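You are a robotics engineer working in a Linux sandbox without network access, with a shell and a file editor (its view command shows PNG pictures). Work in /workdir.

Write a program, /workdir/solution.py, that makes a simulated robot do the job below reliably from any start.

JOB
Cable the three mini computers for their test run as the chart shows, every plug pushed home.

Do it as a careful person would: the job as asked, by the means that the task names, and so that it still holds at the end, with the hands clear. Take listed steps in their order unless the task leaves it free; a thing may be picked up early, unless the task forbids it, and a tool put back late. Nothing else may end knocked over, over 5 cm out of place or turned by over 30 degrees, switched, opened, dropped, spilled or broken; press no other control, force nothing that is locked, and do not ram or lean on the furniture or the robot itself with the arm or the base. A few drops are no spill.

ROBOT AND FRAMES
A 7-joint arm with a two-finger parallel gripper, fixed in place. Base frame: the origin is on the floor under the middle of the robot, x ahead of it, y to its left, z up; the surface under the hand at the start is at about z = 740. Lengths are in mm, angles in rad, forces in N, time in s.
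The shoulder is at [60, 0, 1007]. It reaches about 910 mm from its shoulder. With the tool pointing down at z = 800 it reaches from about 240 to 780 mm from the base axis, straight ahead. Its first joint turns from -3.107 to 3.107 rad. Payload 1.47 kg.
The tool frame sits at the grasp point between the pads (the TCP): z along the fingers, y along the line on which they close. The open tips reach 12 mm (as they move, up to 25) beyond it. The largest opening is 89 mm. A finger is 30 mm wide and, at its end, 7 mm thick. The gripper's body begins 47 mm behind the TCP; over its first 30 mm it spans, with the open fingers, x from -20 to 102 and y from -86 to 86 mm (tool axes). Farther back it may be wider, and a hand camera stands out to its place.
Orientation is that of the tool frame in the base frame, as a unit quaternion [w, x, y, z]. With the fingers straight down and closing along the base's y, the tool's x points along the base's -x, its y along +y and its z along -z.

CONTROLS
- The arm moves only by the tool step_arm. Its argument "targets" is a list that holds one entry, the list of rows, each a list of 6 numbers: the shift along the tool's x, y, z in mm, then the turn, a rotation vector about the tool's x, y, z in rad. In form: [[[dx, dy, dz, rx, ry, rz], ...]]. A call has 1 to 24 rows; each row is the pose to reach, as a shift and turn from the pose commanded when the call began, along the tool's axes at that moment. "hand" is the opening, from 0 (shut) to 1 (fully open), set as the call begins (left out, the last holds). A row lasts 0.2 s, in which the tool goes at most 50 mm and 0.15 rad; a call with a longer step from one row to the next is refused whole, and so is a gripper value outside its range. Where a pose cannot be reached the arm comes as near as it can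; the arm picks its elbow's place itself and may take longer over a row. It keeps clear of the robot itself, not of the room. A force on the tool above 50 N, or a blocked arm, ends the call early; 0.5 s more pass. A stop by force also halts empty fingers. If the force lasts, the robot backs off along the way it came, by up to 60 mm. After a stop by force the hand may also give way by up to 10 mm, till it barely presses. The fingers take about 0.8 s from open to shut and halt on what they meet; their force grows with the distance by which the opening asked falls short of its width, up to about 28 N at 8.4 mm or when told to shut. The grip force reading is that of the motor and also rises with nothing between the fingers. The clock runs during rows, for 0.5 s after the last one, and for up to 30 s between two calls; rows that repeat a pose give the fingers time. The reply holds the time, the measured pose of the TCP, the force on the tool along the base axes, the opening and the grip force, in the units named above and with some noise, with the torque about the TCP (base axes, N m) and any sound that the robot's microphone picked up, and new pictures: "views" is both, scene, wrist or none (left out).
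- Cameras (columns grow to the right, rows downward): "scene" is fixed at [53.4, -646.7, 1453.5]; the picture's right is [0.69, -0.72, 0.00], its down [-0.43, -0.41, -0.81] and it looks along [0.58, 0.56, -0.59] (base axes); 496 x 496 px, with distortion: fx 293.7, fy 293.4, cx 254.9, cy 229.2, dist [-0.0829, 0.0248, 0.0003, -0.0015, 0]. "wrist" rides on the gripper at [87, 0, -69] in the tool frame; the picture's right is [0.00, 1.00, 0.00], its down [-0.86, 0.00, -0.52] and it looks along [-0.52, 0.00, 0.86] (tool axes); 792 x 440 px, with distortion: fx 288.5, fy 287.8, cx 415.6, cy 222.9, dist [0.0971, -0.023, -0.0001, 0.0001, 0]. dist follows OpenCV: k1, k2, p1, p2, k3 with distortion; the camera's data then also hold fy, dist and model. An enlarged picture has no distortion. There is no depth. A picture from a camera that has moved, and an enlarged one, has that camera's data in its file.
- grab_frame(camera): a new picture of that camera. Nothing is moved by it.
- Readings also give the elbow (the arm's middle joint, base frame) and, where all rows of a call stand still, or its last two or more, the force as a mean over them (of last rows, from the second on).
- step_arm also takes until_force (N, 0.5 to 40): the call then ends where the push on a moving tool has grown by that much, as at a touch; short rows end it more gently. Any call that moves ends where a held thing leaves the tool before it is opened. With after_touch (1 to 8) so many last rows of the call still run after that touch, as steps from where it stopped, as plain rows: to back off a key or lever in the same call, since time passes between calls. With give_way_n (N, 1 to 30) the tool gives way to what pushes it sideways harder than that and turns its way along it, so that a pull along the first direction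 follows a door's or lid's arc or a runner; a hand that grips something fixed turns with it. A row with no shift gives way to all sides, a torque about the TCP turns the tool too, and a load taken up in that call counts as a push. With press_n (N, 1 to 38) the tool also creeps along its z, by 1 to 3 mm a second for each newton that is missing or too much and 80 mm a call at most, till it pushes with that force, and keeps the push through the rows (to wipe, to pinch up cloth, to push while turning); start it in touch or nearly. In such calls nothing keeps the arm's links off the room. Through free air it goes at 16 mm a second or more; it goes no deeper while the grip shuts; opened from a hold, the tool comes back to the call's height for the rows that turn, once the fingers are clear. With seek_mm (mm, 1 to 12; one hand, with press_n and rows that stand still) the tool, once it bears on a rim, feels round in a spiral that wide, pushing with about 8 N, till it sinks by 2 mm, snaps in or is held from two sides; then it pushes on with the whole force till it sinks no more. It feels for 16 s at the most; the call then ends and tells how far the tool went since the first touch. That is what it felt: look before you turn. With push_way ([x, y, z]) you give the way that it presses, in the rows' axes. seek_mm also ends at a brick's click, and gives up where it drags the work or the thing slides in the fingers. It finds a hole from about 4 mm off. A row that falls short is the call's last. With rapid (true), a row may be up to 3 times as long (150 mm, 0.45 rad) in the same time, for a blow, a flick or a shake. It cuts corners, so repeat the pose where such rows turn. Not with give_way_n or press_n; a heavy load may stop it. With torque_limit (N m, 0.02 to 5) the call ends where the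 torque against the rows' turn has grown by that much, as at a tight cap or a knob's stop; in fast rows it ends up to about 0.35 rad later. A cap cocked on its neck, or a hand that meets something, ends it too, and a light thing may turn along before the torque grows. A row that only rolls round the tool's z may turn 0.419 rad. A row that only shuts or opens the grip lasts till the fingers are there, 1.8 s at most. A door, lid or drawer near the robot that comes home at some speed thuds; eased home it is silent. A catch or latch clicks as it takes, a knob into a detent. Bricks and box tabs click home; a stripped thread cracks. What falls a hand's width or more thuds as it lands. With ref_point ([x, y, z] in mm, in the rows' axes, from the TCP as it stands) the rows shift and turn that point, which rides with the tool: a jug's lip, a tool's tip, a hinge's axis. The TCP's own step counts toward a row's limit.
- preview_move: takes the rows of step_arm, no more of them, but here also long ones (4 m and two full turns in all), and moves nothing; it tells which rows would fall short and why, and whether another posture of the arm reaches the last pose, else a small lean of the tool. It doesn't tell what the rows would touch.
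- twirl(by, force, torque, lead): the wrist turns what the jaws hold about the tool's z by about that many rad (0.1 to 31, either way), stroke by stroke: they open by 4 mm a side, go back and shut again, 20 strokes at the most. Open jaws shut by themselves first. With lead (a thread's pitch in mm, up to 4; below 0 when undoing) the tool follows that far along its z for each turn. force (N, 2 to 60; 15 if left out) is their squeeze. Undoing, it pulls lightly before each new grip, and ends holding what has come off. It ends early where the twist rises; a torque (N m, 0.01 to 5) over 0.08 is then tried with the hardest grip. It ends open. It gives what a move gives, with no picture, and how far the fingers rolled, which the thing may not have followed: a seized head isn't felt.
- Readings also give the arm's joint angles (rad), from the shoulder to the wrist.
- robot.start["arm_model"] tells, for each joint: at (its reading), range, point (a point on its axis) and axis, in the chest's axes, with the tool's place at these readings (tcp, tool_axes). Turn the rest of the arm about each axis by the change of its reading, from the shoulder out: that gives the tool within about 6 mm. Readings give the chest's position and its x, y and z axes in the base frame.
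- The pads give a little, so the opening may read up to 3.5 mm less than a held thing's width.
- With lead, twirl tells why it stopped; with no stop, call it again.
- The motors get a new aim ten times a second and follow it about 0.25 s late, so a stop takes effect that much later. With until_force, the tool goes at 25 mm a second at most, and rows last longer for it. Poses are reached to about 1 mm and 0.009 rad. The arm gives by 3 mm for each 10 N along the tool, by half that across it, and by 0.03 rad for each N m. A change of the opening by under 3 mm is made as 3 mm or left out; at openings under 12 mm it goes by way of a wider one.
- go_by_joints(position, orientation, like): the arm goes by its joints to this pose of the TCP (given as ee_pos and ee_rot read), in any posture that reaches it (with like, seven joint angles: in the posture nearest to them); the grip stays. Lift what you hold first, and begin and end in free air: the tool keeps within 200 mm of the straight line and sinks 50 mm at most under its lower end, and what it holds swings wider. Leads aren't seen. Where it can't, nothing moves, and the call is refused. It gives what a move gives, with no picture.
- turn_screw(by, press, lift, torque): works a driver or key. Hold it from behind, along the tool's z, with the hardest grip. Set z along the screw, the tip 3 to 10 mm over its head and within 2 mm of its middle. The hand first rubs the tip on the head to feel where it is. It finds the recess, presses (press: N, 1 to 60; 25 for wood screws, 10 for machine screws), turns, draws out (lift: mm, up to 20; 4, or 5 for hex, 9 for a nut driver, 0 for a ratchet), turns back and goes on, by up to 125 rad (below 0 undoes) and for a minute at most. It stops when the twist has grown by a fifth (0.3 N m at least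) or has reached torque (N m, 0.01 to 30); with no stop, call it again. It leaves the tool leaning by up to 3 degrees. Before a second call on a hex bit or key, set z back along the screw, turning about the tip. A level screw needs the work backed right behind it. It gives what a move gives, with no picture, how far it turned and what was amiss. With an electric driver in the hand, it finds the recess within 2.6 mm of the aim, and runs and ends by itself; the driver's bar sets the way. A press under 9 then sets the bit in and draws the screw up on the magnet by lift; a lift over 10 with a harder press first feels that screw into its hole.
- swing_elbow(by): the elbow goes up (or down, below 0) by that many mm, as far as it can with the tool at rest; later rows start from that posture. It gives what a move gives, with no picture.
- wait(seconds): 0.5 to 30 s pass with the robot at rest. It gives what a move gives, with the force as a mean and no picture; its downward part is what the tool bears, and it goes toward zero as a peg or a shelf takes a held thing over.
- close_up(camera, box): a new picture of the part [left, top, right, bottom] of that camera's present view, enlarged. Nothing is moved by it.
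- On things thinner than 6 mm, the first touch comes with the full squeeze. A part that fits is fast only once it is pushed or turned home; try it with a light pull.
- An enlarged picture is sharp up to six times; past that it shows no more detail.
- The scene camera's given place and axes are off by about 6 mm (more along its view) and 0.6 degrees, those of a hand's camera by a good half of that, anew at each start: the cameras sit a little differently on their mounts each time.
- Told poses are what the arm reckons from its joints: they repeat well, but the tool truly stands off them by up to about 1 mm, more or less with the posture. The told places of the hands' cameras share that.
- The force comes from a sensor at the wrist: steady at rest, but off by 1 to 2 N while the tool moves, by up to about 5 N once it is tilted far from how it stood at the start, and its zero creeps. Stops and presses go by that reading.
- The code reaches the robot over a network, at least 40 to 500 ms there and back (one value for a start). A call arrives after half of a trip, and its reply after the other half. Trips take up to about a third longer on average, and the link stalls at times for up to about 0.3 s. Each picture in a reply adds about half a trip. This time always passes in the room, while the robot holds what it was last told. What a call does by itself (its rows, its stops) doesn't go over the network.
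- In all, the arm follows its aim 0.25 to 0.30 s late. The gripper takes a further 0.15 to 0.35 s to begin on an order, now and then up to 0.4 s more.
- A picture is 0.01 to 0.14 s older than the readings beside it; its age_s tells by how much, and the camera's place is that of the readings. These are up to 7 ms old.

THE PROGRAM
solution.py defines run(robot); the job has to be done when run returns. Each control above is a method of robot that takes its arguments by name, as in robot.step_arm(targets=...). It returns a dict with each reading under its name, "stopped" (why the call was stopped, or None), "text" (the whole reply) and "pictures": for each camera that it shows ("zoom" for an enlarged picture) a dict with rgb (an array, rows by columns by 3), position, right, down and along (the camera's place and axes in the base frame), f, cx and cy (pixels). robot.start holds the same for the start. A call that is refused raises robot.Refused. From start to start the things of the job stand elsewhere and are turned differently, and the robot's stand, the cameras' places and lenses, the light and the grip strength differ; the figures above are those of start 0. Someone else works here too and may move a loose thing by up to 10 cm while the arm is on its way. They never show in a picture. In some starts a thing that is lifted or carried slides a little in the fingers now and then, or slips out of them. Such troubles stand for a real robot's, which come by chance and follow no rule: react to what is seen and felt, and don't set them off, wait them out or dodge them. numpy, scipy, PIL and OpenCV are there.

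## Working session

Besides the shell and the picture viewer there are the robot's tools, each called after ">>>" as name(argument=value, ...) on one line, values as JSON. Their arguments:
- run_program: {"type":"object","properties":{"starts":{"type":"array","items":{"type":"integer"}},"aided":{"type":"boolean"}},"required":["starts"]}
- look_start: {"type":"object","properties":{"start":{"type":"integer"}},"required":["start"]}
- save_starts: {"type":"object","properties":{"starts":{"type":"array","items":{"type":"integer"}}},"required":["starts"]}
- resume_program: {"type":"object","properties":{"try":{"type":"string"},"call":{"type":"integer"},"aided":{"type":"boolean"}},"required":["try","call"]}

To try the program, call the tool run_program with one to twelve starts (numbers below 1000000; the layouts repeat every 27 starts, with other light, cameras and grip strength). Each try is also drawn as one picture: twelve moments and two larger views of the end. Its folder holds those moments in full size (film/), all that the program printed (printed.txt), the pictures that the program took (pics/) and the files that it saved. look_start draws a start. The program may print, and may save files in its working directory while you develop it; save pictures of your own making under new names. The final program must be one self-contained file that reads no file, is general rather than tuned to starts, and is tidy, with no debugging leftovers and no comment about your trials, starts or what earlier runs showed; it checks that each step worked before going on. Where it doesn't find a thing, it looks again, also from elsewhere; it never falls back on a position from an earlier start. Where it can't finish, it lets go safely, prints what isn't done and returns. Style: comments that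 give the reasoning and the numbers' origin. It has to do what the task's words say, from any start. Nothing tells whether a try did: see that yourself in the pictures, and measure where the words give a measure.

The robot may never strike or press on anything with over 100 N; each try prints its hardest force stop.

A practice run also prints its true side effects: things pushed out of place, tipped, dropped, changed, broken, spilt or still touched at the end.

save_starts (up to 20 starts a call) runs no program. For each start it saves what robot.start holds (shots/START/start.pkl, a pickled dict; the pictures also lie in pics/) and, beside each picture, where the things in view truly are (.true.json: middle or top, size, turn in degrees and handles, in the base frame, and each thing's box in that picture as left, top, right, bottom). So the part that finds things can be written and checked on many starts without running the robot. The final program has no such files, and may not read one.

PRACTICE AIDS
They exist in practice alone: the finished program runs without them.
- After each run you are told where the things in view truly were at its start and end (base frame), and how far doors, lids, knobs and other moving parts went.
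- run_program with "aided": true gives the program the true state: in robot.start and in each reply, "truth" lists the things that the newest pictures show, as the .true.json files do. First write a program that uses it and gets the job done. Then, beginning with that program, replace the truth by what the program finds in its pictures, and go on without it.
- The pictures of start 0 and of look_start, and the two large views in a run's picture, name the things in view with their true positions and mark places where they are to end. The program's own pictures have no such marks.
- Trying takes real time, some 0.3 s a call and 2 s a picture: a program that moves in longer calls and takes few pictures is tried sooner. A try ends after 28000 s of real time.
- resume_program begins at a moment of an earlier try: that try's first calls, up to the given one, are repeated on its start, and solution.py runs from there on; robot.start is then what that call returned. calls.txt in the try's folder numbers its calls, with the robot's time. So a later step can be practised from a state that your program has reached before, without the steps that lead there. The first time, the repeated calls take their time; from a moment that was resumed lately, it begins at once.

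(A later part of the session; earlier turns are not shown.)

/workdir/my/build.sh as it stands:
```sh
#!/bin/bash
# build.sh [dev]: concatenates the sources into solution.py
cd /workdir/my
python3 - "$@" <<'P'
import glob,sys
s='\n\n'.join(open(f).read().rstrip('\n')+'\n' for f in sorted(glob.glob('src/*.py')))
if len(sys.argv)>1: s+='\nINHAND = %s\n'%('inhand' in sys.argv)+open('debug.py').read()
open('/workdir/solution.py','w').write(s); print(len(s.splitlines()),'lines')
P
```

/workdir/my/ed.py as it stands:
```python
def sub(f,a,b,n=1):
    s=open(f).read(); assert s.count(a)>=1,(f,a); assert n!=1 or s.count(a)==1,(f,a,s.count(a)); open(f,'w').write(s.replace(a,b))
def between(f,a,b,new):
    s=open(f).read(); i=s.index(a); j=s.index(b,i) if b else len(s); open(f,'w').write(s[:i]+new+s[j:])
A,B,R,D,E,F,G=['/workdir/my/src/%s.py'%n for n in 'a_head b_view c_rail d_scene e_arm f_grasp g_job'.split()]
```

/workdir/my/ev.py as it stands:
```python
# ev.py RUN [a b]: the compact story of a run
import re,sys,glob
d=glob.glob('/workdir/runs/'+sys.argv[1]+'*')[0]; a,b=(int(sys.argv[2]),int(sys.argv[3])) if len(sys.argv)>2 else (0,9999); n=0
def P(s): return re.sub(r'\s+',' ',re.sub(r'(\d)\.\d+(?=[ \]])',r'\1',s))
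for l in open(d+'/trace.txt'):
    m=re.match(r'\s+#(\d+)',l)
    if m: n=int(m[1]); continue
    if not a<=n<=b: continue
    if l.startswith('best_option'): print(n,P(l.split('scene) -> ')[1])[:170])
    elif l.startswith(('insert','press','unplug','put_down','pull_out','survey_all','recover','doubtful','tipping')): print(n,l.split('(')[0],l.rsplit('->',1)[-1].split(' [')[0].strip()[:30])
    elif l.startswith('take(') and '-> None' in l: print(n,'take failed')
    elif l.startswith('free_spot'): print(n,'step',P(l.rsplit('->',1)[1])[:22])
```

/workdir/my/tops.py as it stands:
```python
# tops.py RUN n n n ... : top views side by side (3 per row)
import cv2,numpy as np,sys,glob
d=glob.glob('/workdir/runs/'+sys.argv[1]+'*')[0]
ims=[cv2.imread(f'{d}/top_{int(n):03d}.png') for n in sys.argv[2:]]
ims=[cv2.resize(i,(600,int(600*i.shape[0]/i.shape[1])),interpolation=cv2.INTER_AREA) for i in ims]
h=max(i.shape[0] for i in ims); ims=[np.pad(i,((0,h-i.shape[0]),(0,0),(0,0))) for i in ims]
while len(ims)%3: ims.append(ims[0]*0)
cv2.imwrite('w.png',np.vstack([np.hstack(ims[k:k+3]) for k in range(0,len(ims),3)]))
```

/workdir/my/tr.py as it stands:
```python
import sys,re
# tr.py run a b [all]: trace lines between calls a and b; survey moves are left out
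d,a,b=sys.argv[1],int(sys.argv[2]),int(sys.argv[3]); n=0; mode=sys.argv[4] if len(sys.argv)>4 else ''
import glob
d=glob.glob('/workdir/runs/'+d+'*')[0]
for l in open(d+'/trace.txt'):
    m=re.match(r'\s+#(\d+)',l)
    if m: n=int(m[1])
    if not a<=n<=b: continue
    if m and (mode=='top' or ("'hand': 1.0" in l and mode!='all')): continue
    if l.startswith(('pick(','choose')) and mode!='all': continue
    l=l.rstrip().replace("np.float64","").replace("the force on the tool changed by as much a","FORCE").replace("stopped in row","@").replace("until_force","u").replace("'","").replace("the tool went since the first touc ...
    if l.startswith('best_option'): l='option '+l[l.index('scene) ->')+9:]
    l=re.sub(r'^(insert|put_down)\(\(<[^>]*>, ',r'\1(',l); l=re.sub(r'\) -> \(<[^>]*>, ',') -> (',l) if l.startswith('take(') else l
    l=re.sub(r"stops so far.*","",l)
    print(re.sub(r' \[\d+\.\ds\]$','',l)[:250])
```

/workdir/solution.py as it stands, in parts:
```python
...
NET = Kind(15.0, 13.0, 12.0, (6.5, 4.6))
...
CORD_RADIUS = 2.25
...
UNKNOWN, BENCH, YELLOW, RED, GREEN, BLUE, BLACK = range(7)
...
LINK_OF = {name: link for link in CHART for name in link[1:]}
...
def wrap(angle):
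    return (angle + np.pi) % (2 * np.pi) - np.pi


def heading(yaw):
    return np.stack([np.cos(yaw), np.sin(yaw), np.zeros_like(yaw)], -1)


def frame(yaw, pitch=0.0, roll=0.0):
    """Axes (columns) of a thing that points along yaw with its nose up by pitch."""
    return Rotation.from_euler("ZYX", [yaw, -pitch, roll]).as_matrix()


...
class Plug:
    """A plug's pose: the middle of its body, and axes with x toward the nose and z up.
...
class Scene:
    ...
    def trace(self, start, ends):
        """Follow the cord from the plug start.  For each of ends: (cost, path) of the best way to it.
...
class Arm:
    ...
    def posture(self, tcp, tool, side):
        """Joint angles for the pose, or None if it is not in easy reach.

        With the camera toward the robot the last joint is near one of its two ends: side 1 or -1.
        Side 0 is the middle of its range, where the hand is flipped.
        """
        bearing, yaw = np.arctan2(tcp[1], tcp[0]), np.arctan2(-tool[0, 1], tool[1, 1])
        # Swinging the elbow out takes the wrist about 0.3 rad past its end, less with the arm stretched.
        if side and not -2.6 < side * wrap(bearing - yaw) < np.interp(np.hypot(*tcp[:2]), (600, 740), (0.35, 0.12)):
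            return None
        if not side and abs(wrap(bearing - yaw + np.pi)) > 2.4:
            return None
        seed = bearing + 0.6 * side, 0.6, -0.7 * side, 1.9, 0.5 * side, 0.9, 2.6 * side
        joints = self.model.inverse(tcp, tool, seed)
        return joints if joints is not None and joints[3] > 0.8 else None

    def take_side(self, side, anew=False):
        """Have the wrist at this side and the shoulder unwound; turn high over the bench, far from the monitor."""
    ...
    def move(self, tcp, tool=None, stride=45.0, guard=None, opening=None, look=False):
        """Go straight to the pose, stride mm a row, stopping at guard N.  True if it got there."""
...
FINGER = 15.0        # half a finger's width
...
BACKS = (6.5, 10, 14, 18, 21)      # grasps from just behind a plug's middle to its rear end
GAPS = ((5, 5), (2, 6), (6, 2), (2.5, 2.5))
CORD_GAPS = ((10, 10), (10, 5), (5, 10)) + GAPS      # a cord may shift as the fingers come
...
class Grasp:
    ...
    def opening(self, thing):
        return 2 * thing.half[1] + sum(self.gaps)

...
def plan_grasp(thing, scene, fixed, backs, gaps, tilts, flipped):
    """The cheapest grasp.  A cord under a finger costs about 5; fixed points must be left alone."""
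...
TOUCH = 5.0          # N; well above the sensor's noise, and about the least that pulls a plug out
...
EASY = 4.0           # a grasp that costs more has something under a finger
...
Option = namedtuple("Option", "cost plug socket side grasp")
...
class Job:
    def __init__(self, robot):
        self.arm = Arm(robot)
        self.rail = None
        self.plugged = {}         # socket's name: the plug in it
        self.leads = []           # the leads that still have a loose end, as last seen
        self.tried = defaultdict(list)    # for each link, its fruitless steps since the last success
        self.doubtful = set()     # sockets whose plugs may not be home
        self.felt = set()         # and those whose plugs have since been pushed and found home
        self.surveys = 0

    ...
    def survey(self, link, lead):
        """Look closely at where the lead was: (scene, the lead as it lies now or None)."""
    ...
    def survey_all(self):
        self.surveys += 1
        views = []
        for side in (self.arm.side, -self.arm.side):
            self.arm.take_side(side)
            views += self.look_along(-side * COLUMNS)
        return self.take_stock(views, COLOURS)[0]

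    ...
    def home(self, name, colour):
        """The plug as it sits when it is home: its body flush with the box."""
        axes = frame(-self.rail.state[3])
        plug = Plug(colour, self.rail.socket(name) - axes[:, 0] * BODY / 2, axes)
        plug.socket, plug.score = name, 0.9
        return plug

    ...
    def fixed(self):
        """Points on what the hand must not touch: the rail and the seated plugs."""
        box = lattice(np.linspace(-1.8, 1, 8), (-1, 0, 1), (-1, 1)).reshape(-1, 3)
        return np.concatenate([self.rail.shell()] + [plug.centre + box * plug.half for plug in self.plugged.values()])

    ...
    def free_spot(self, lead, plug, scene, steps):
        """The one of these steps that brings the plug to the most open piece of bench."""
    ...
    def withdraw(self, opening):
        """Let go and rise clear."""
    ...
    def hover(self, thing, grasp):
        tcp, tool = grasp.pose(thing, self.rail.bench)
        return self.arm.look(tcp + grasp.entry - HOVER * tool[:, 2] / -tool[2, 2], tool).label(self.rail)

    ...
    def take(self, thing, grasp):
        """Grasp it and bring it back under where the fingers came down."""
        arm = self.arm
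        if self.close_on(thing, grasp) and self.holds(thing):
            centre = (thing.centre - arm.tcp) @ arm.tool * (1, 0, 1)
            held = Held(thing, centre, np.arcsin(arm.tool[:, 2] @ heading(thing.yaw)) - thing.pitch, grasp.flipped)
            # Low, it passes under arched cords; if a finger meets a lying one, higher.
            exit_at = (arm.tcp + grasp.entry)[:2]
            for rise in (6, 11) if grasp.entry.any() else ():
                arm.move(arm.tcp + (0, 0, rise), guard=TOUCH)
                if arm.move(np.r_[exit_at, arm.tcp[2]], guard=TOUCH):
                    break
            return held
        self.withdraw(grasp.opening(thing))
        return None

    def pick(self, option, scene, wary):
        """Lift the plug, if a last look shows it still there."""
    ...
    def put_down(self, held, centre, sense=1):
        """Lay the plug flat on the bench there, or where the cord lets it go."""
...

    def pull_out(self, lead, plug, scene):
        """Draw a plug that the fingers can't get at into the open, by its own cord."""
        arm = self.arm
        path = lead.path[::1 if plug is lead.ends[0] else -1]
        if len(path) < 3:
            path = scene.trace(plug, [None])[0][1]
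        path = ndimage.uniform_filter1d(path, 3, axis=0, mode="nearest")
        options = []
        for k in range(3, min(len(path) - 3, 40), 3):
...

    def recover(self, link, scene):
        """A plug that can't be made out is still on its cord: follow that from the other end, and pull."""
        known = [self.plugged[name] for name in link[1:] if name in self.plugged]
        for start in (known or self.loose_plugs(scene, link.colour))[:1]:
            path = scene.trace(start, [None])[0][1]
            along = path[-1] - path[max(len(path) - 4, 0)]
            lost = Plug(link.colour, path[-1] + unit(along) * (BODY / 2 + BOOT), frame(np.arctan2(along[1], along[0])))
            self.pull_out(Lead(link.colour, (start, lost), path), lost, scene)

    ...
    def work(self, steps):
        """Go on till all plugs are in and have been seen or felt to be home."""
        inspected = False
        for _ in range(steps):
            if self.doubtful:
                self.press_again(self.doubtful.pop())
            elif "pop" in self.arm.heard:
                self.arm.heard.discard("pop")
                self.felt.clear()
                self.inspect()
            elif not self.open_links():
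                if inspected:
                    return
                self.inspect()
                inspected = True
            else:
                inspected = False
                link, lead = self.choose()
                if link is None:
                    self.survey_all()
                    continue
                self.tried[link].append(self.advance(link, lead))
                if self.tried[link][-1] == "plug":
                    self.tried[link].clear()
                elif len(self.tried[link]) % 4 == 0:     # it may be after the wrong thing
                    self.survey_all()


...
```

View /workdir/my/w.png

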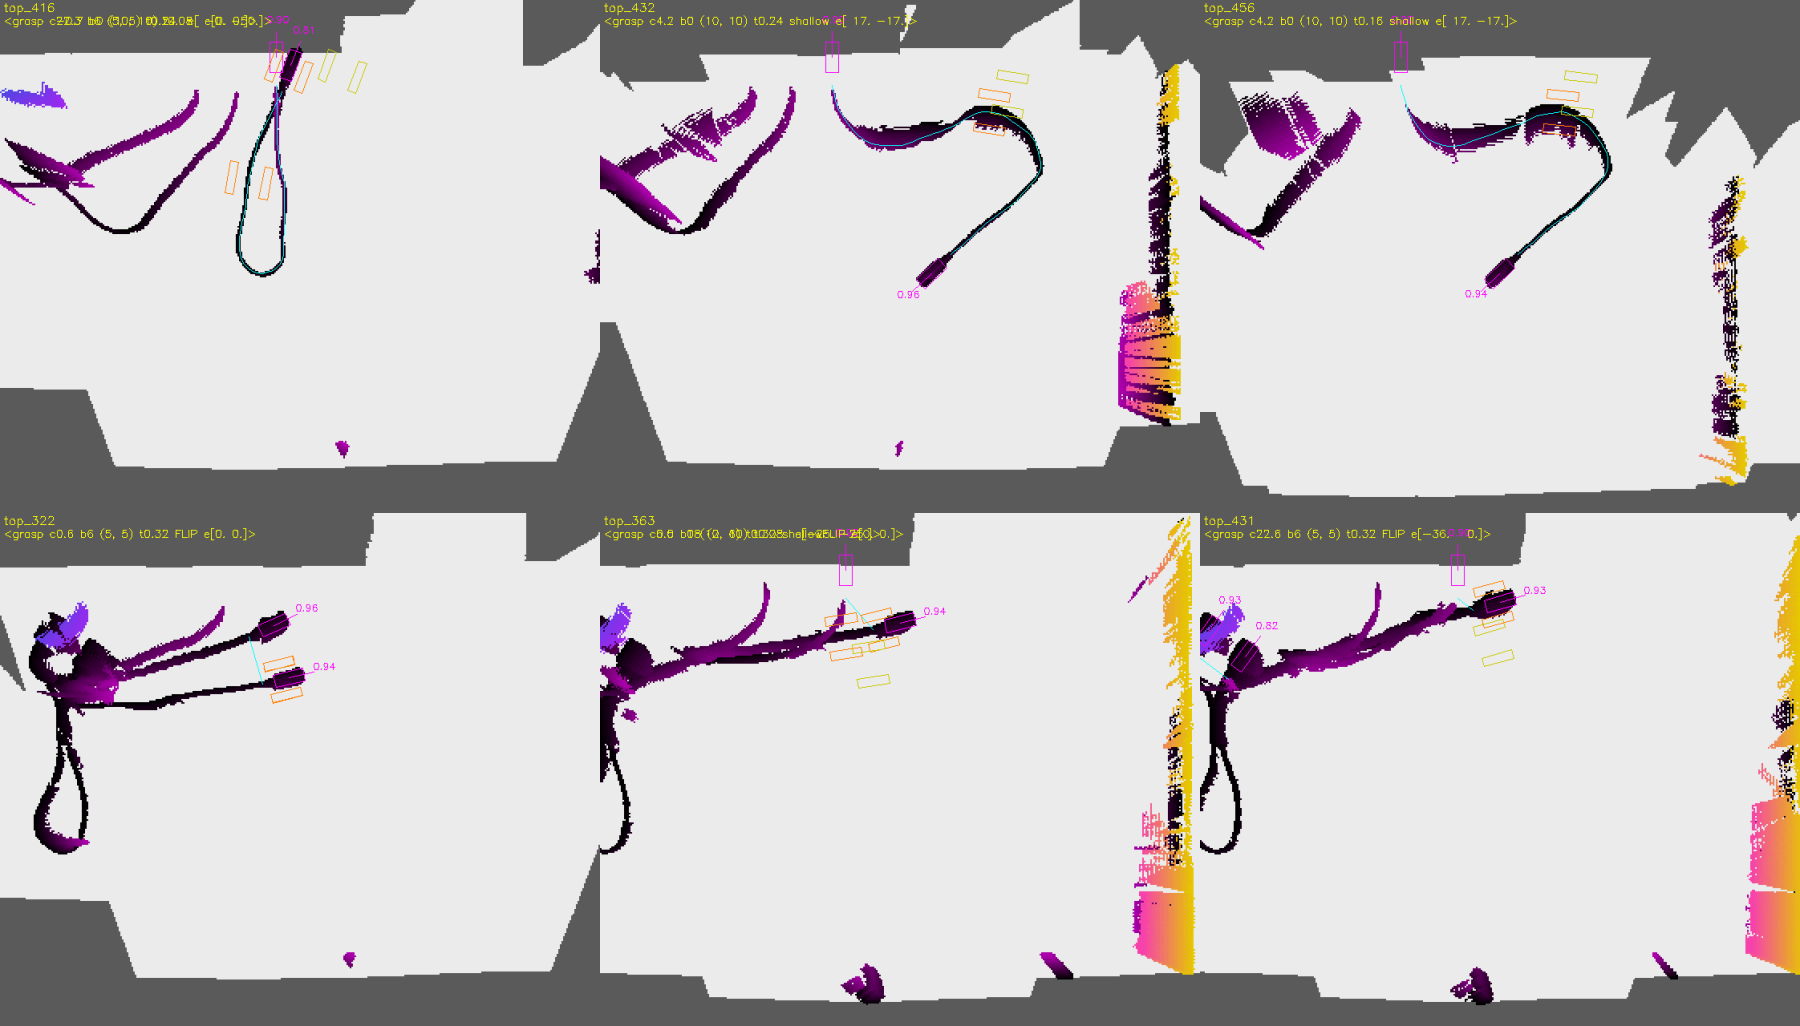

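```bash
cd /workdir/my; python3 ev.py 024_start139 160 700 | cut -c1-130 | grep -v "step "; ls ../runs/024_start139/top_* | tr '\n' ' ' | sed 's#../runs/024_start139/top_##g; s/.png//g' | cut -c1-300; echo; python3 ev.py 024_start112 160 560 | cut -c1-130 | grep -v "step "; ls ../runs/024_start112/top_* | tr '\n' ' ' | sed 's#../runs/024_start112/top_##g; s/.png//g' | cut -c1-300
```

```text
167 (10.26, <blue [577 -38 749] y-47 p-11 r-7 s0 >, NETWORK 3, -1, <grasp c9 b21 (2.5, 2.5) t0 shallow e[-50. 0.]>) [0.1s] 
176 take failed
176 pull_out True
182 (9.11, <blue [575 -32 748] y-55 p-10 r-7 s0 >, NETWORK 3, -1, <grasp c8 b21 (2, 6) t0 shallow e[-50. 0.]>) [0.1s] 
191 take failed
191 pull_out True
197 (4.91, <blue [568 -49 746] y-53 p-0 r-0 s0 >, BLUE NET, -1, <grasp c4 b10 (2, 6) t0 e[-24. 0.]>) [0.1s] 
220 insert True
232 (32.54, <blue [614 -48. 746] y-51 p-0 r0 s0 >, NETWORK 3, -1, <grasp c31 b21 (5, 5) t0 e[-50. 0.]>) [0.1s] 
241 take failed
241 pull_out True
247 (3.54, <blue [600 -91 746] y-48 p-0 r-0 s0 >, NETWORK 3, -1, <grasp c2 b18 (5, 5) t0 e[0. 0.]>) [0.0s] 
264 insert False
264 tipping_pose ([ 449.  -202.6  778.2],
272 put_down None
278 (3.63, <blue [ 504. -178 750] y-49 p-16 r3 s0 >, NETWORK 3, -1, <grasp c1 b6 (5, 5) t0 shallow e[0. 0.]>) [0.0s] 
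297 insert True
309 (1.47, <yellow [522 321 745] y11 p0 r-0 s0 >, MONITOR VIDEO, -1, <grasp c1 b6 (5, 5) t0 e[0. 0.]>) [0.1s] 
326 insert True
335 (3.16, <yellow [567 252 745] y-24 p0 r-0 s0 >, GREEN VIDEO, -1, <grasp c1 b6 (5, 5) t0 e[-25. 25.]>) [0.1s] 
352 insert True
364 (0.65, <black [ 577 -254 745] y23 p0 r0 s0 >, HUB C, 1, <grasp c0 b6 (5, 5) t0 e[0. 0.]>) [0.1s] 
379 insert True
388 (0.50, <black [ 562 -215 745] y32 p0 r0 s0 >, BLUE 12V, 1, <grasp c0 b6 (5, 5) t0 e[0. 0.]>) [0.0s] 
404 insert True
413 (7.96, <black [ 493 -125 745] y-110 p-0 r-0 s0 >, HUB A, 0, <grasp c5 b21 (5, 5) t0 FLIP e[-17. 17.]>) [0.1s] 
429 pull_out True
444 (3.31, <black [442 -96 745] y-125 p0 r-0 s0 >, RED 12V, -1, <grasp c0 b6 (5, 5) t0 e[0. 0.]>) [0.0s] 
464 insert True
488 (3.30, <black [459. -95 751] y-118 p-11 r3 s0 >, HUB A, 0, <grasp c0 b6 (5, 5) t0 FLIP e[0. 0.]>) [0.0s] 
498 insert False
504 put_down None
525 (3.55, <black [400 -82 753. ] y-138 p-23 r4 s0 >, HUB A, 0, <grasp c0 b6 (5, 5) t0 FLIP e[0. 0.]>) [0.0s] 
536 take failed
557 (3.56, <black [399 -81 752] y-139 p-23 r3 s0 >, HUB A, 0, <grasp c0 b6 (5, 5) t0 FLIP e[0. 0.]>) [0.0s] 
570 pull_out True
591 (3.34, <black [ 449 -123 752] y-112 p-14 r6 s0 >, HUB A, 0, <grasp c0 b6 (5, 5) t0 FLIP e[0. 0.]>) [0.0s] 
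601 insert False
607 put_down None
625 survey_all scene
646 (3.00, <black [ 487 -153 753] y-87 p-18 r-15 s0 >, HUB A, 0, <grasp c0 b6 (5, 5) t0 FLIP e[0. 0.]>) [0.0s] 
657 take failed
678 (3.01, <black [ 486 -153 752] y-87 p-18 r-15 s0 >, HUB A, 0, <grasp c0 b6 (5, 5) t0 FLIP e[0. 0.]>) [0.0s] 
691 pull_out True
700 (0.79, <black [ 575 -367 745] y16 p-0 r-0 s0 >, HUB B, 1, <grasp c0 b6 (5, 5) t0 e[0. 0.]>) [0.1s] 
029 038 069 099 1020 1045 1067 1101 1110 1135 129 167 182 197 232 247 278 309 335 364 388 413 438 444 476 482 488 513 519 525 545 551 557 579 585 591 625 634 640 646 666 672 678 700 726 741 756 762 787 796 822 842 879 885 908 936 961 989 995 

178 press_again None
184 (10.37, <blue [576 -40 749] y-48 p-12 r-4 s0 >, NETWORK 3, -1, <grasp c9 b21 (2.5, 2.5) t0 shallow e[-35. -35.]>) [0.1s] 
193 take failed
193 pull_out True
199 (10.28, <blue [566 -50 746] y-49 p-0 r-0 s0 >, BLUE NET, -1, <grasp c9 b21 (2, 6) t0 shallow e[-50. 0.]>) [0.1s] 
212 pull_out True
221 (2.49, <blue [591 20 758] y-49 p-6 r2 s0 >, BLUE NET, -1, <grasp c1 b6 (5, 5) t0 e[ 0. 12.]>) [0.1s] 
240 insert True
249 (2.62, <blue [583 -54 746] y-26 p-0 r0 s0 >, NETWORK 3, -1, <grasp c1 b6 (5, 5) t0 shallow e[0. 0.]>) [0.0s] 
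276 insert True
301 press_again None
307 (1.27, <yellow [522 320 746] y11 p0 r-0 s0 >, MONITOR VIDEO, -1, <grasp c0 b6 (5, 5) t0 e[0. 0.]>) [0.1s] 
324 insert True
333 (3.18, <yellow [566 254 746] y-22 p0 r-0 s0 >, GREEN VIDEO, -1, <grasp c1 b6 (5, 5) t0 e[-25. 25.]>) [0.1s] 
352 insert True
364 (0.65, <black [ 577 -255 746] y24 p0 r0 s0 >, HUB C, 1, <grasp c0 b6 (5, 5) t0 e[0. 0.]>) [0.1s] 
380 insert True
389 (0.50, <black [ 563 -216 746] y32 p0 r0 s0 >, BLUE 12V, 1, <grasp c0 b6 (5, 5) t0 e[0. 0.]>) [0.0s] 
405 insert True
426 (0.86, <black [ 575 -367 746] y16 p0 r0 s0 >, HUB A, 1, <grasp c0 b6 (5, 5) t0 e[0. 0.]>) [0.1s] 
449 insert True
458 (6.36, <black [ 606 -318 746] y-24 p0 r0 s0 >, RED 12V, 1, <grasp c4 b14 (2, 6) t0 e[-8. 8.]>) [0.0s] 
473 pull_out True
485 (2.66, <black [ 505 -376 746] y-90 p-0 r-0 s0 >, RED 12V, -1, <grasp c0 b6 (5, 5) t0 e[0. 0.]>) [0.0s] 
504 insert True
543 survey_all scene
029 038 070 100 1004 1010 1028 1034 1040 1049 1064 1100 1106 1112 1127 1142 1148 1154 1160 1176 1182 1188 1203 1209 1215 1221 1236 1274 1280 1286 130 1301 1328 1334 1340 1346 1361 184 199 221 249 307 333 364 389 414 420 426 458 479 485 516 522 528 543 549 555 564 582 619 625 631 649 668 674 680 695 
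```

```bash
cd /workdir/my; python3 tops.py 024_start139 413 444 488; cp w.png a.png; python3 tops.py 024_start112 414 420 516; python3 -c "
import cv2,numpy as np
cv2.imwrite('w.png',np.vstack([cv2.imread('a.png'),cv2.imread('w.png')]))"; python3 tr.py 024_start139 452 464 all | cut -c1-150 | grep "^#" ; python3 tr.py 024_start139 493 500 all | cut -c1-150 | grep "^#";  python3 tr.py 024_start139 597 602 all | cut -c1-150 | grep "^#"; python3 tr.py 024_start112 408 426 | cut -c1-250 | grep -v "^#"
```

```text
#452 1044s {hand: 0.0} [447.9, -90.3, 769.7] F [0.0, -0.5, 0.9] op 12.0 j -0.307 -1.016
#453 1047s {u: 5.0} [447.1, -90.2, 848.7] F [0.4, -0.5, -0.2] op 12.0 j -0.305 -1.086
#454 1056s {u: 5.0} [587.6, 50.9, 849.6] F [-0.3, -0.9, 0.0] op 12.0 j -0.251 -2.915
#455 1058s {u: 5.0} [588.2, 50.3, 812.6] F [0.2, -0.4, 0.2] op 12.0 j -0.239 -2.89
#456 1059s {u: 5.0} [588.9, 49.7, 811.3] F [0.2, -0.4, 0.4] op 12.0 j -0.239 -2.89
#457 1062s {u: 3.5} [600.2, 49.7, 811.7] F [-0.6, -0.9, -0.2] op 12.0 j -0.232 -2.889  @ 11: the force on the tool changed by as much
#458 1063s {} [602.0, 48.8, 812.2] F [-5.7, -1.7, 0.2] op 12.0 j -0.232 -2.892
#459 1064s {} [603.2, 48.9, 812.2] F [-9.2, -0.2, -2.6] op 12.0 j -0.232 -2.892
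#460 1066s {} [604.3, 48.8, 812.4] F [-13.7, 0.1, -0.4] op 12.0 j -0.232 -2.894
#461 1067s {} [608.5, 48.7, 812.4] F [-13.0, 0.4, -3.9] op 12.0 j -0.23 -2.896   heard: snap
#462 1068s {} [608.5, 48.7, 812.4] F [-20.9, -0.2, 1.0] op 12.0 j -0.229 -2.894
#463 1070s {} [608.2, 48.8, 811.8] F [-3.9, -1.0, 1.4] op 12.0 j -0.23 -2.887
#464 1071s {} [608.1, 48.7, 811.7] F [2.1, 0.9, -0.8] op 12.0 j -0.234 -2.889
#493 1140s {hand: (0.25)} [468.2, -78.3, 850.7] F [0.3, -0.5, 0.2] op 22.4 j -0.36 2.03
#494 1143s {u: 5.0} [464.5, -85.6, 786.9] F [0.2, -0.3, 0.2] op 22.4 j -0.351 2.11
#495 1146s {u: 4} [463.4, -87.1, 771.5] F [0.5, -0.3, 0.2] op 22.4 j -0.347 2.131
#496 1147s {hand: 0.0} [463.4, -87.1, 771.6] F [0.4, -0.3, 0.4] op 12.0 j -0.347 2.131
#497 1151s {u: 5.0} [463.4, -86.4, 846.2] F [0.8, 0.1, -0.3] op 12.0 j -0.347 2.03
#498 1156s {u: 5.0} [521.5, -167.8, 844.7] F [1.4, 3.3, -0.7] op 12.0 j -0.466 0.981  @ 9: FORCE
#499 1163s {u: 5.0} [424.9, -44.2, 845.2] F [0.6, -0.7, -0.3] op 12.0 j -0.225 2.314
#500 1166s {u: 4} [424.9, -45.0, 780.7] F [0.0, -0.5, 0.1] op 12.0 j -0.222 2.436
#597 1389s {u: 5.0} [451.8, -117.2, 788.6] F [0.7, -0.2, 0.1] op 22.0 j -0.412 1.653
#598 1391s {u: 4} [452.1, -117.6, 772.4] F [0.8, -0.4, 0.0] op 22.0 j -0.407 1.663
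#599 1392s {hand: 0.0} [452.0, -117.6, 772.4] F [0.4, -0.5, 0.0] op 16.0 j -0.407 1.663
#600 1396s {u: 5.0} [452.3, -117.6, 845.1] F [0.8, -0.1, -0.6] op 16.0 j -0.403 1.632
#601 1400s {u: 5.0} [506.3, -174.3, 842.4] F [1.5, 3.2, -0.9] op 16.0 j -0.457 0.84  @ 7: FORCE
#602 1402s {u: 5.0} [493.8, -154.1, 843.8] F [1.0, 0.0, -0.5] op 16.0 j -0.229 2.026
take_stock(6 views, (6), -128.63) -> (scene, (Lead(<black [ 564.4 -326.6  746.4] y15 p0 r-0 s0.85 > <black [ 575.7 -367.   746.4] y14 p-0 r-0 s0.84 > n2)))
take_stock(6 views, (6), -128.63) -> (scene, (Lead(<black [ 564.4 -327.1  746.4] y15 p0 r-0 s0.83 > <black [ 575.6 -367.2  746.4] y16 p0 r0 s0.86 > n78)))
take_stock(12 views, (6), -347.15) -> (scene, (Lead(<black [ 564.8 -327.4  746.4] y16 p0 r0 s0.84 > <black [ 575.8 -367.7  746.4] y16 p0 r0 s0.89 > n79)))
option  (0.86, <black [ 575.8 -367.7  746.4] y16 p0 r0 s0.89 >, HUB A, 1, <grasp c0.3 b6 (5, 5) t0.08  e[0. 0.]>)
```

View /workdir/my/w.png

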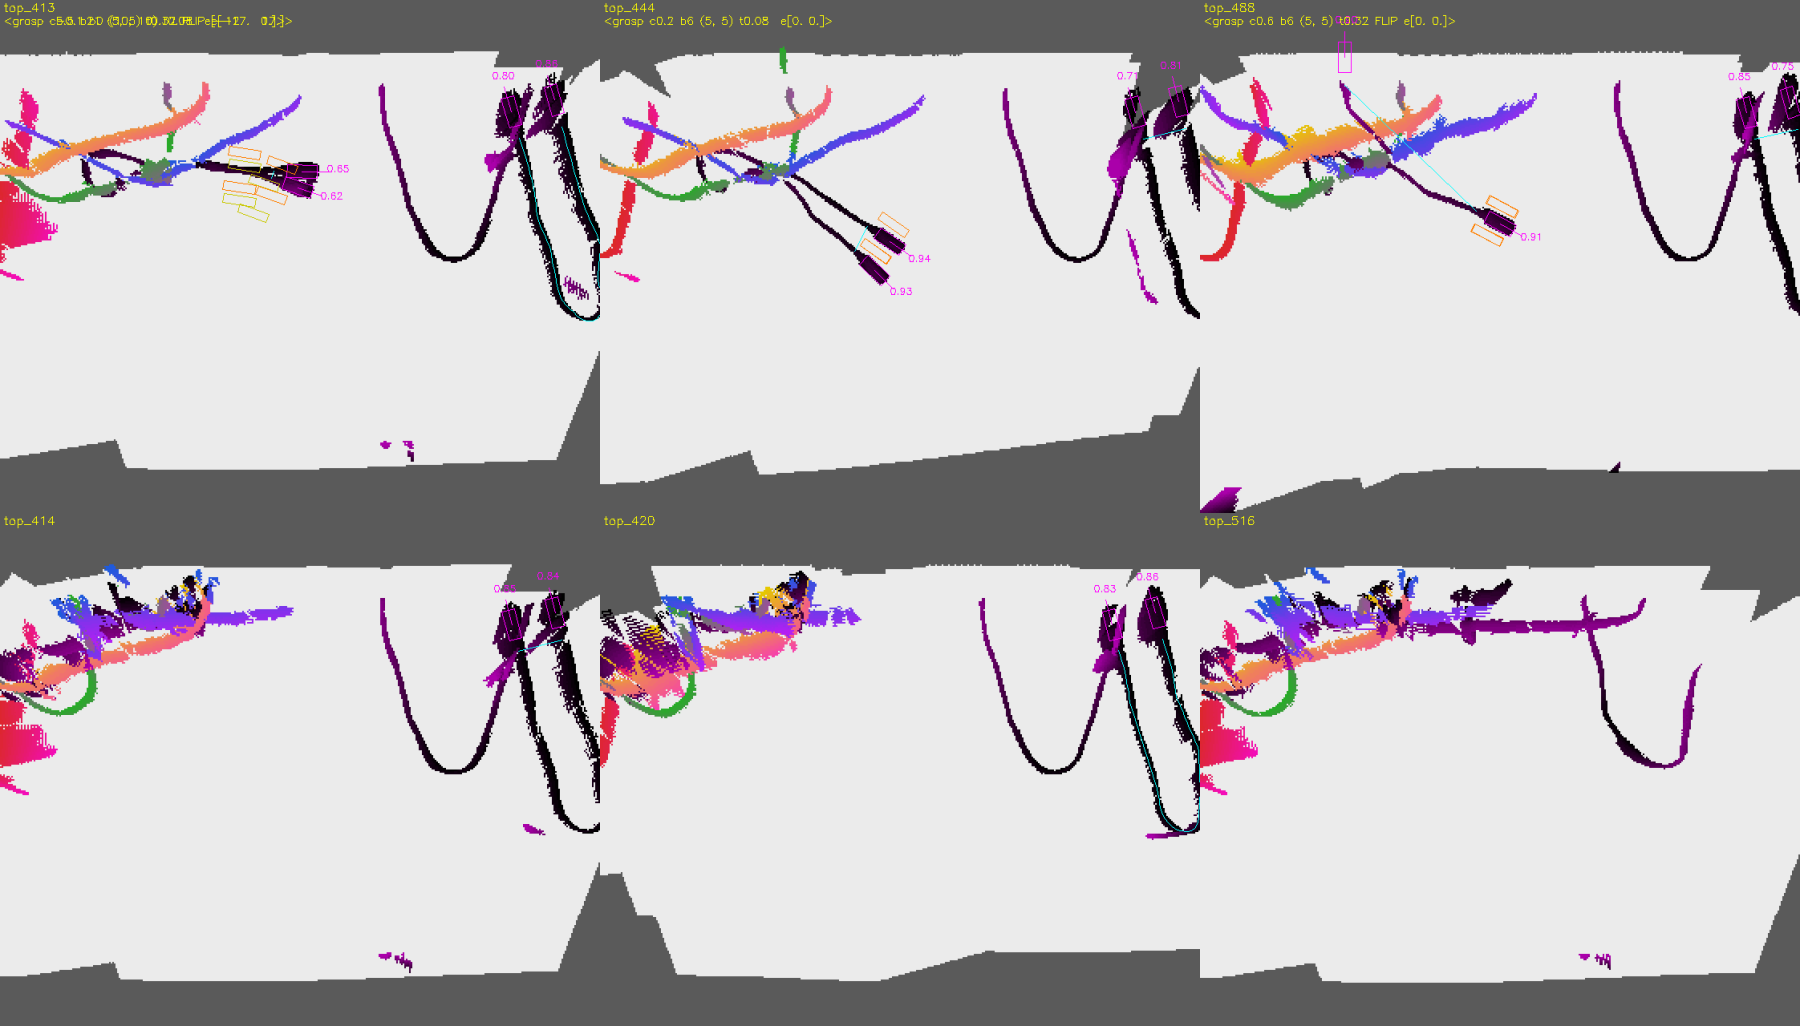

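```bash
cd /workdir/my; sed -n 70,120p debug.py; grep -n "def shell" -A14 src/c_rail.py; grep -n "def inverse" -A22 src/a_head.py; grep -n "^#16[0-9]\|#15[5-9] " ../runs/024_start139/trace.txt | cut -c1-120 | head; grep -n "#1[56][0-9] " ../runs/024_start139/trace.txt | cut -c1-110 | sed -n 4,14p
```

```text
def _drawgrasp(job, thing, g):
    im, px, name = _IM[0]; tcp, tool = g.pose(thing, job.rail.bench); w = g.opening(thing) / 2
    for e, col in ((g.entry, (0, 200, 200)), (0, (0, 128, 255))):
        for s in (1, -1):
            cv2.polylines(im, [px(np.array([(15, s * w, TIP), (15, s * (w + 8), TIP), (-15, s * (w + 8), TIP), (-15, s * w, TIP)]) @ tool.T + tcp + e)], True, col, 1)
    cv2.putText(im, _show(g), (4, 30), 0, 0.45, (0, 255, 255), 1); cv2.imwrite(name, im)
def _event(text): _EVENTS.append('%s@%d' % (text, _TAP.n))
_hook(Job, 'take_stock', _stock)
_hook(Job, 'best_option', lambda j, a, r: r and _drawgrasp(j, r.plug, r.grasp))
_hook(Job, 'take', lambda j, a, r: (_drawgrasp(j, *a), r or _event('take-fail')))
_hook(Job, 'pick', lambda j, a, r: (a[0].side or _event('flip'), r or _event('pick-fail')))
_hook(Job, 'insert', lambda j, a, r: r or _event('insert-fail'))
for _n in ('pull_out', 'put_down', 'survey_all', 'press_again', 'unplug', 'recover'): _hook(Job, _n, lambda j, a, r, n=_n: _event(n))
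for _n in ('choose', 'push_home', 'free_spot', 'prepare', 'enter', 'is_caught'): _hook(Job, _n)
_hook(Job, 'inspect', lambda j, a, r: (_TAP.say('doubtful', j.doubtful), j.doubtful and _event('doubt:' + ','.join(j.doubtful)))); STEPS = 40
_hook(Rail, 'calibrate')
_hook(Job, 'tipping_pose', lambda j, a, r: _event('tip' if r else 'no-tip'))
_work = Job.work
def _work2(job, steps):
    _work(job, steps); _event('END snaps=%d' % _TAP.snaps)
    face, green = job.rail.state[:2]; job.turn_to(-200)
    views = [job.look_from(face - dx, green + dy, h).label(job.rail) for dx, dy, h in ((110, 20, 228), (240, -40, 250), (150, -130, 228), (260, -230, 250), (110, -280, 228), (200, -350, 228))]
    sc = Scene(views, job.rail, (face - 300, green - 420), (face + 10, green + 160)); im, px = _topview(sc, 1); out = []
    hubs = [job.home('HUB ' + k, BLACK) for k in 'ABC']
    for c, col in (('RED', (0, 0, 255)), ('GREEN', (0, 200, 0)), ('BLUE', (255, 100, 0))):
        r = sc.trace(job.home(c + ' 12V', BLACK), hubs); k = int(np.argmin([x[0] for x in r])); out.append('%s%.0f' % ('ABC'[k], r[k][0]))
        if r[k][1] is not None: cv2.polylines(im, [px(r[k][1])], False, col, 1)
    cv2.imwrite('final.png', im); _EVENTS.append('black:' + ','.join(out))
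Job.work = _work2
_run = run
def run(robot):
    global _TAP
    _TAP = _Tap(robot); _EVENTS.clear()
    try: _run(_TAP)
    except Exception:
        _TAP.say(traceback.format_exc()); print(traceback.format_exc()[-900:])
    print('calls', _TAP.n, 'clock', _TAP.clock, *_EVENTS)
88:    def shell(self):
89-        """Points on the front, top and right end of the rail; its foot runs on past the hub."""
90-        along, heights = np.arange(*self.ENDS, 4), (2, 8, 14, 25, 38, 50, 62, 74)
91-        hub_end = BOXES["HUB"][0] - 60
92-        points = np.concatenate([part.reshape(-1, 3) for part in (
93-            lattice((0,), along, heights), lattice((12, 24, 36, 48, 60), along[::2], (74,)),
94-            lattice(np.arange(4, 60, 4), (self.ENDS[0], hub_end), heights))])
95-        points = points[(points[:, 1] >= hub_end) | (points[:, 2] <= 25)] + (0, self.state[1], self.bench)
96-        points[:, 0] += self.face(points[:, 1])
97-        return points
98-
99-    def sight_socket(self, view, name, span):
100-        """Where this view shows the socket on the face, or None."""
101-        box, _, kind = SOCKETS[name]
102-        dark = box in ("MONITOR", "NETWORK")
128:    def inverse(self, tcp, tool, joints):
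129-        """Joint angles near the given ones that reach the pose, or None."""
130-        low, high = self.limits[0] + 0.08, self.limits[1] - 0.08
131-        scale = np.array([1, 1, 1, 200, 200, 200])     # a radian counts as 200 mm
132-        joints = np.array(joints, float)
133-        for _ in range(60):
134-            place, axes, jacobian = self.forward(joints)
135-            miss = np.r_[tcp - place, Rotation.from_matrix(tool @ axes.T).as_rotvec()] * scale
136-            if np.linalg.norm(miss) < 0.3:
137-                return joints
138-            jacobian = jacobian * scale[:, None]
139-            for _ in range(3):
140-                step = jacobian.T @ np.linalg.solve(jacobian @ jacobian.T + 25 * np.eye(6), miss)
141-                stuck = ((joints <= low) & (step < 0)) | ((joints >= high) & (step > 0))
142-                if not stuck.any():
143-                    break
144-                jacobian[:, stuck] = 0
145-            joints = np.clip(joints + step * min(1, 0.3 / (abs(step).max() + 1e-9)), low, high)
146-        return None
147-
148-    def true_pose(self, told, jacobian):
149-        error = jacobian @ self.errors[:7]
150-        return told[0] + error[:3], turn(error[3:]) @ told[1]
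197:      #155 340s step {} [596.7, 211.7, 808.1] F [-2.3, 1.2, -0.8] op 14.8 j 2.74 -1.874  
199:      #156 341s step {'hand': 0.26} [597.2, 211.3, 807.8] F [0.2, -0.1, 0.0] op 22.8 j 2.74 -1.874  
200:      #157 343s step {'until_force': 5.0} [590.6, 211.4, 845.1] F [0.2, -0.1, -0.1] op 22.8 j 2.667 -1.96  
201:      #158 345s step {'hand': 1.0} [590.5, 211.3, 874.6] F [0.1, -0.3, 0.1] op 88.8 j 2.616 -2.04  
203:      #159 346s step {} [590.4, 211.1, 899.5] F [0.2, -0.3, -0.3] op 88.8 j 2.557 -2.1  
194:      #153 336s step {} [597.3, 210.9, 809.2] F [-26.0, 0.4, 0.0] op 14.8 j 2.73 -1.937  
196:      #154 339s step {} [596.8, 211.7, 808.4] F [-2.7, -0.2, -2.4] op 14.8 j 2.738 -1.885  
197:      #155 340s step {} [596.7, 211.7, 808.1] F [-2.3, 1.2, -0.8] op 14.8 j 2.74 -1.874  
199:      #156 341s step {'hand': 0.26} [597.2, 211.3, 807.8] F [0.2, -0.1, 0.0] op 22.8 j 2.74 -1.874  
200:      #157 343s step {'until_force': 5.0} [590.6, 211.4, 845.1] F [0.2, -0.1, -0.1] op 22.8 j 2.667 -1.96 
201:      #158 345s step {'hand': 1.0} [590.5, 211.3, 874.6] F [0.1, -0.3, 0.1] op 88.8 j 2.616 -2.04  
203:      #159 346s step {} [590.4, 211.1, 899.5] F [0.2, -0.3, -0.3] op 88.8 j 2.557 -2.1  
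204:      #160 348s step {'hand': 1.0} [380.4, 150.4, 1000.4] F [0.0, -0.1, 0.0] op 88.8 j 1.306 -2.012  
205:      #161 350s go_b {} [380.0, 80.7, 999.6] F [0.3, -0.2, 0.1] op 88.8 j 0.15 -2.929  
206:      #162 352s step {'hand': 1.0} [572.4, 3.8, 879.4] F [0.2, -0.2, 0.3] op 88.8 j 0.026 -3.014  
207:      #163 355s step {'hand': 1.0} [437.8, 84.2, 901.6] F [0.4, -0.3, 0.1] op 88.8 j 0.133 -2.972  
```

```bash
cd /workdir/my; cp -r src src_v9; python3 - <<'P'
exec(open('ed.py').read())
between(E,"        # Swinging the elbow out takes","        joints = self.model.inverse","""        # The hand turns from straight ahead by half a turn at most, the shorter way.
        last = bearing - yaw + side * np.pi if side else bearing - wrap(yaw + np.pi)
        # Swinging the elbow out takes the wrist about 0.3 rad past its end, less with the arm stretched.
        if abs(last) > (np.pi + np.interp(np.hypot(*tcp[:2]), (600, 740), (0.35, 0.12)) if side else 2.8):
            return None
        seed = bearing + 0.6 * side, 0.6, -0.7 * side, 1.9, 0.5 * side, 0.9, np.clip(last, -2.6, 2.6)
""")
sub(G,"        self.doubtful = set() ","        self.missed = []          # where the fingers have got nothing since the last success\n        self.doubtful = set() ")
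sub(G,"""        self.withdraw(grasp.opening(thing))
        return None
""","""        self.missed.append(thing.centre)
        self.withdraw(grasp.opening(thing))
        return None
""")
sub(G,"                    self.tried[link].clear()\n","                    self.tried[link].clear()\n                    self.missed.clear()\n")
between(G,"    def pull_out(self","    def recover(self",'''    def handles(self, path, plug, scene):
        """Where the fingers could take hold of this end of a lead, in any posture: (cost, thing, grasp, side)."""
        things = [(plug, 0, BACKS, GAPS)] * (plug.score > 0)
        for k in range(3, min(len(path) - 3, 40), 3):
            x, y, _ = path[k - 3] - path[k + 3]
            # A cord has no front.  It may lie lower than it seems, and the pads are long enough to reach below it.
            centre = np.r_[path[k, :2], max(path[k, 2] - 15, self.rail.bench + CORD_RADIUS)]
            cord = Plug(plug.colour, centre, frame(np.arctan(y / (x or 1e-9))))
            cord.half = np.array([FINGER, CORD_RADIUS, CORD_RADIUS])
            things.append((cord, 2 + 0.1 * k, (0,), CORD_GAPS))
        for thing, cost, backs, gaps in things:
            cost += EASY * sum(np.linalg.norm((thing.centre - place)[:2]) < 20 for place in self.missed)
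            for side in (self.arm.side, -self.arm.side):
                tilts = self.tilts([thing], side)
                if tilts:
                    grasp = plan_grasp(thing, scene, self.fixed(), backs, gaps, tilts[::3], False)
                    if grasp.cost < (EASY if thing is plug else 2 * EASY):
                        yield cost + grasp.cost + 5 * grasp.shallow, thing, grasp, side
                    break

    def pull_out(self, lead, plug, scene):
        """Draw a plug that can't be taken to its socket from where it lies into the open, if need be by its cord."""
        arm = self.arm
        path = lead.path[::1 if plug is lead.ends[0] else -1]
        if len(path) < 3:
            path = scene.trace(plug, [None])[0][1]
        path = ndimage.uniform_filter1d(path, 3, axis=0, mode="nearest")
        _, thing, grasp, side = min(self.handles(path, plug, scene), key=lambda handle: handle[0], default=[None] * 4)
        if thing is None:
            return False
        away = np.pi + np.clip(plug.yaw, -1.2, 1.2) + np.linspace(-1.2, 1.2, 9)
        step = self.free_spot(lead, plug, scene, np.concatenate([r * heading(away) for r in range(40, 121, 20)]))
        arm.take_side(side)
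        self.hover(thing, grasp)
        held = self.take(thing, grasp)
        if held and thing is plug:
            self.put_down(held, plug.centre + step)
        elif held:
            start = arm.tcp
            arm.move(start + (0, 0, 8), guard=TOUCH)
            arm.move(arm.tcp + step, guard=TOUCH)
            plug.centre = plug.centre + (arm.tcp - start) * (1, 1, 0)
            self.withdraw(16)
        return True

''')
P
cat > exp2.py <<'P'

def _exp(job, steps):
    arm = job.arm
    for name in ('NETWORK 1', 'RED NET', 'NETWORK 2', 'GREEN NET'):
        job.plugged[name] = job.home(name, LINK_OF[name].colour)
    job.leads = [l for l in job.leads if l.colour not in (RED, GREEN)]
    for name, far in EXP:
        link = LINK_OF[name]
        for attempt in range(3):
            lead = max([l for l in job.leads if l.colour == link.colour], key=lambda l: l.ends[0].centre[1])
            scene, lead = job.survey(link, lead)
            hs = [h for p in lead.ends for h in job.handles(p.centre[None], p, scene)]
            if not hs:
                job.pull_out(lead, lead.ends[0], scene); continue
            _, plug, grasp, side = min(hs, key=lambda h: h[0])
            held = job.pick(Option(0, plug, name, side, grasp), scene, False)
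            if held: break
        else: continue
        start = arm.tcp
        for k in range(1, 9):
            ok = arm.move(start + (np.r_[far, start[2]] - start) * k / 8, guard=8)
            job.arm.robot.grab_frame(camera='scene') if k % 2 == 0 or not ok else None
            if not ok: break
        job.put_down(held, arm.tcp + arm.tool @ held.centre)
        job.survey_all()
Job.work = _exp
P
./build.sh dev; (cat exp2.py; echo "EXP = [('HUB A', (250, -380)), ('BLUE NET', (250, 330))]") >> ../solution.py; grep -n "^YELLOW\|RED, GREEN\|UNKNOWN," src/*.py | head -3; sed -n 158,163p ../runs/024_start139/calls.txt | cut -c1-100
```

```text
1668 lines
src/a_head.py:30:UNKNOWN, BENCH, YELLOW, RED, GREEN, BLUE, BLACK = range(7)
src/a_head.py:31:COLOURS = (YELLOW, RED, GREEN, BLUE, BLACK)
158 344.7 s step_arm
159 345.6 s step_arm
160 347.6 s step_arm
161 349.8 s go_by_joints
162 352.2 s step_arm
163 354.6 s step_arm
```

>>> resume_program(try="024_start139", call=161)

```text
start 139: the program ran to its end; ended at 635 s after 116 calls; force stops 0; side effects: none; picture: runs/025_start139/film.png
truly, at the start (base frame, mm): yellow video lead middle [402.0, 275.0, 743.0]; yellow video plug middle [522.0, 321.0, 746.0], turned -78.0 degrees; yellow video plug middle [531.0, 280.0, 746.0], turned -78.0 degrees; red network lead middle [320.0, 94.0, 743.0]; red network plug middle [418.0, 165.0, 746.0], turned -64.0 degrees; red network plug middle [436.0, 127.0, 746.0], turned -64.0 degrees; green network lead middle [407.0, -5.0, 748.0]; green network plug middle [503.0, 68.0, 747.0], turned -62.0 degrees; green network plug middle [523.0, 30.0, 746.0], turned -62.0 degrees; blue network lead middle [404.0, -37.0, 746.0]; blue network plug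 middle [525.0, -26.0, 747.0], turned -94.0 degrees; blue network plug middle [519.0, -54.0, 747.0], turned -87.0 degrees; black power lead middle [394.0, -61.0, 746.0]; black power plug middle [503.0, -110.0, 746.0], turned -124.0 degrees; black power plug middle [478.0, -145.0, 746.0], turned -125.0 degrees; black power lead middle [462.0, -283.0, 743.0]
truly, at the end (base frame, mm): yellow video lead middle [402.0, 275.0, 743.0]; yellow video plug middle [522.0, 321.0, 746.0], turned -78.0 degrees; yellow video plug middle [531.0, 280.0, 746.0], turned -78.0 degrees; red network lead middle [504.0, 185.0, 765.0]; red network plug middle [617.0, 248.0, 788.0], turned -89.0 degrees; red network plug middle [617.0, 121.0, 788.0], turned -90.0 degrees; green network lead middle [516.0, 98.0, 766.0]; green network plug middle [617.0, 212.0, 788.0], turned -89.0 degrees; green network plug middle [617.0, -6.0, 788.0], turned -90.0 degrees; blue network lead middle [498.0, 44.0, 750.0]; blue network plug middle [579.0, -39.0, 749.0], turned -135.0 degrees; blue network plug middle [569.0, -51.0, 747.0], turned -135.0 degrees; black power lead middle [479.0, 40.0, 747.0]; black power plug middle [514.0, -73.0, 746.0], turned -173.0 degrees; black power plug middle [471.0, -80.0, 746.0], turned -174.0 degrees; black power lead middle [462.0, -283.0, 743.0]
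Traceback (most recent call last):
  File "solution.py", line 1665, in run
    try: _run(_TAP)
         ~~~~^^^^^^
  File "solution.py", line 1551, in run
    job.work(STEPS)
    ~~~~~~~~^^^^^^^
  File "solution.py", line 1680, in _exp
    hs = [h for p in lead.ends for h in job.handles(p.centre[None], p, scene)]
                                        ~~~~~~~~~~~^^^^^^^^^^^^^^^^^^^^^^^^^^
  File "solution.py", line 1436, in handles
    things = [(plug, 0, BACKS, GAPS)] * (plug.score > 0)
             ~~~~~~~~~~~~~~~~~~~~~~~~~^~~~~~~~~~~~~~~~~~
TypeError: can't multiply sequence by non-int of type 'numpy.bool'

calls 116 clock 634.7
```

```bash
cd /workdir/my; grep -n "^calibrate\|^prepare\|^take_stock" ../runs/025_start139/trace.txt | cut -c1-160; python3 - <<'P'
exec(open('ed.py').read())
s=open(G).read()
if "] * (plug.score > 0)" in s: sub(G,"things = [(plug, 0, BACKS, GAPS)] * (plug.score > 0)","things = [(plug, 0, BACKS, GAPS)] if plug.score > 0 else []      # without a score it is only a guess")
P
grep -n "def calibrate" -A32 src/c_rail.py
```

```text
30:calibrate(22 views, <<run_path>.ArmModel object at 0x7f4ed6e) -> False [0.1s]
57:calibrate(22 views, <<run_path>.ArmModel object at 0x7f4ed6e) -> False [0.1s]
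84:calibrate(22 views, <<run_path>.ArmModel object at 0x7f4ed6e) -> False [0.1s]
111:calibrate(22 views, <<run_path>.ArmModel object at 0x7f4ed6e) -> True [0.9s]
112:take_stock(12 views, (2, 3, 4, 5, 6)) -> (scene, (Lead(<yellow [522.6 321.3 745.9] y12 p0 r0 s0.81 > <yellow [531.  280.3 745.9] y12 p0 r0 s0.84 > n87), Lea
113:prepare() -> True [11.0s]
123:take_stock(6 views, (6), -76.23) -> (scene, (Lead(<black [ 563.9 -325.6  745.9] y16 p0 r0 s0.89 > <black [ 575.3 -365.6  745.9] y16 p-0 r-0 s0.92 > n2), Lea
131:    def calibrate(self, views, model):
132-        """First by whole boxes, then by single sockets.  True if the views came to agree."""
133-        for span in (16, 4, 2.5):
134-            sightings = {}
135-            for view in views:
136-                view.correct(model)
137-                if span > 10:
138-                    seen = [(box, BOXES[box][0], self.sight_box(view, box, span))
139-                            for box in ("RED", "GREEN", "BLUE", "HUB")]
140-                else:
141-                    seen = [(s.box, s.along, self.sight_socket(view, name, span)) for name, s in SOCKETS.items()]
142-                sightings[view] = [(box, along, view.project(p)) for box, along, p in seen if p is not None]
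143-            if sum(len(seen) > 0 for seen in sightings.values()) < 4:
144-                return False
145-            miss = self.adjust(sightings, model)
146-        self.bench = self.state[2] - SOCKET_HEIGHT
147-        return miss < 0.5
148-
149-
```

```bash
cd /workdir/my; cat > mkexp.sh <<'E'
#!/bin/bash
# mkexp.sh FILE "extra line": dev build + experiment, for resumed states
cd /workdir/my; ./build.sh dev; (cat $1; echo "$2") >> ../solution.py
sed -i 's/for x, y in ((380, 0), (340, -60), (420, 60), (400, -130)):/for x, y in ((400, -130), (380, 0), (340, -60), (420, 60)):/' ../solution.py
E
chmod +x mkexp.sh; ./mkexp.sh exp2.py "EXP = [('HUB A', (250, -380)), ('BLUE NET', (250, 330))]"
```

```text
1668 lines
```

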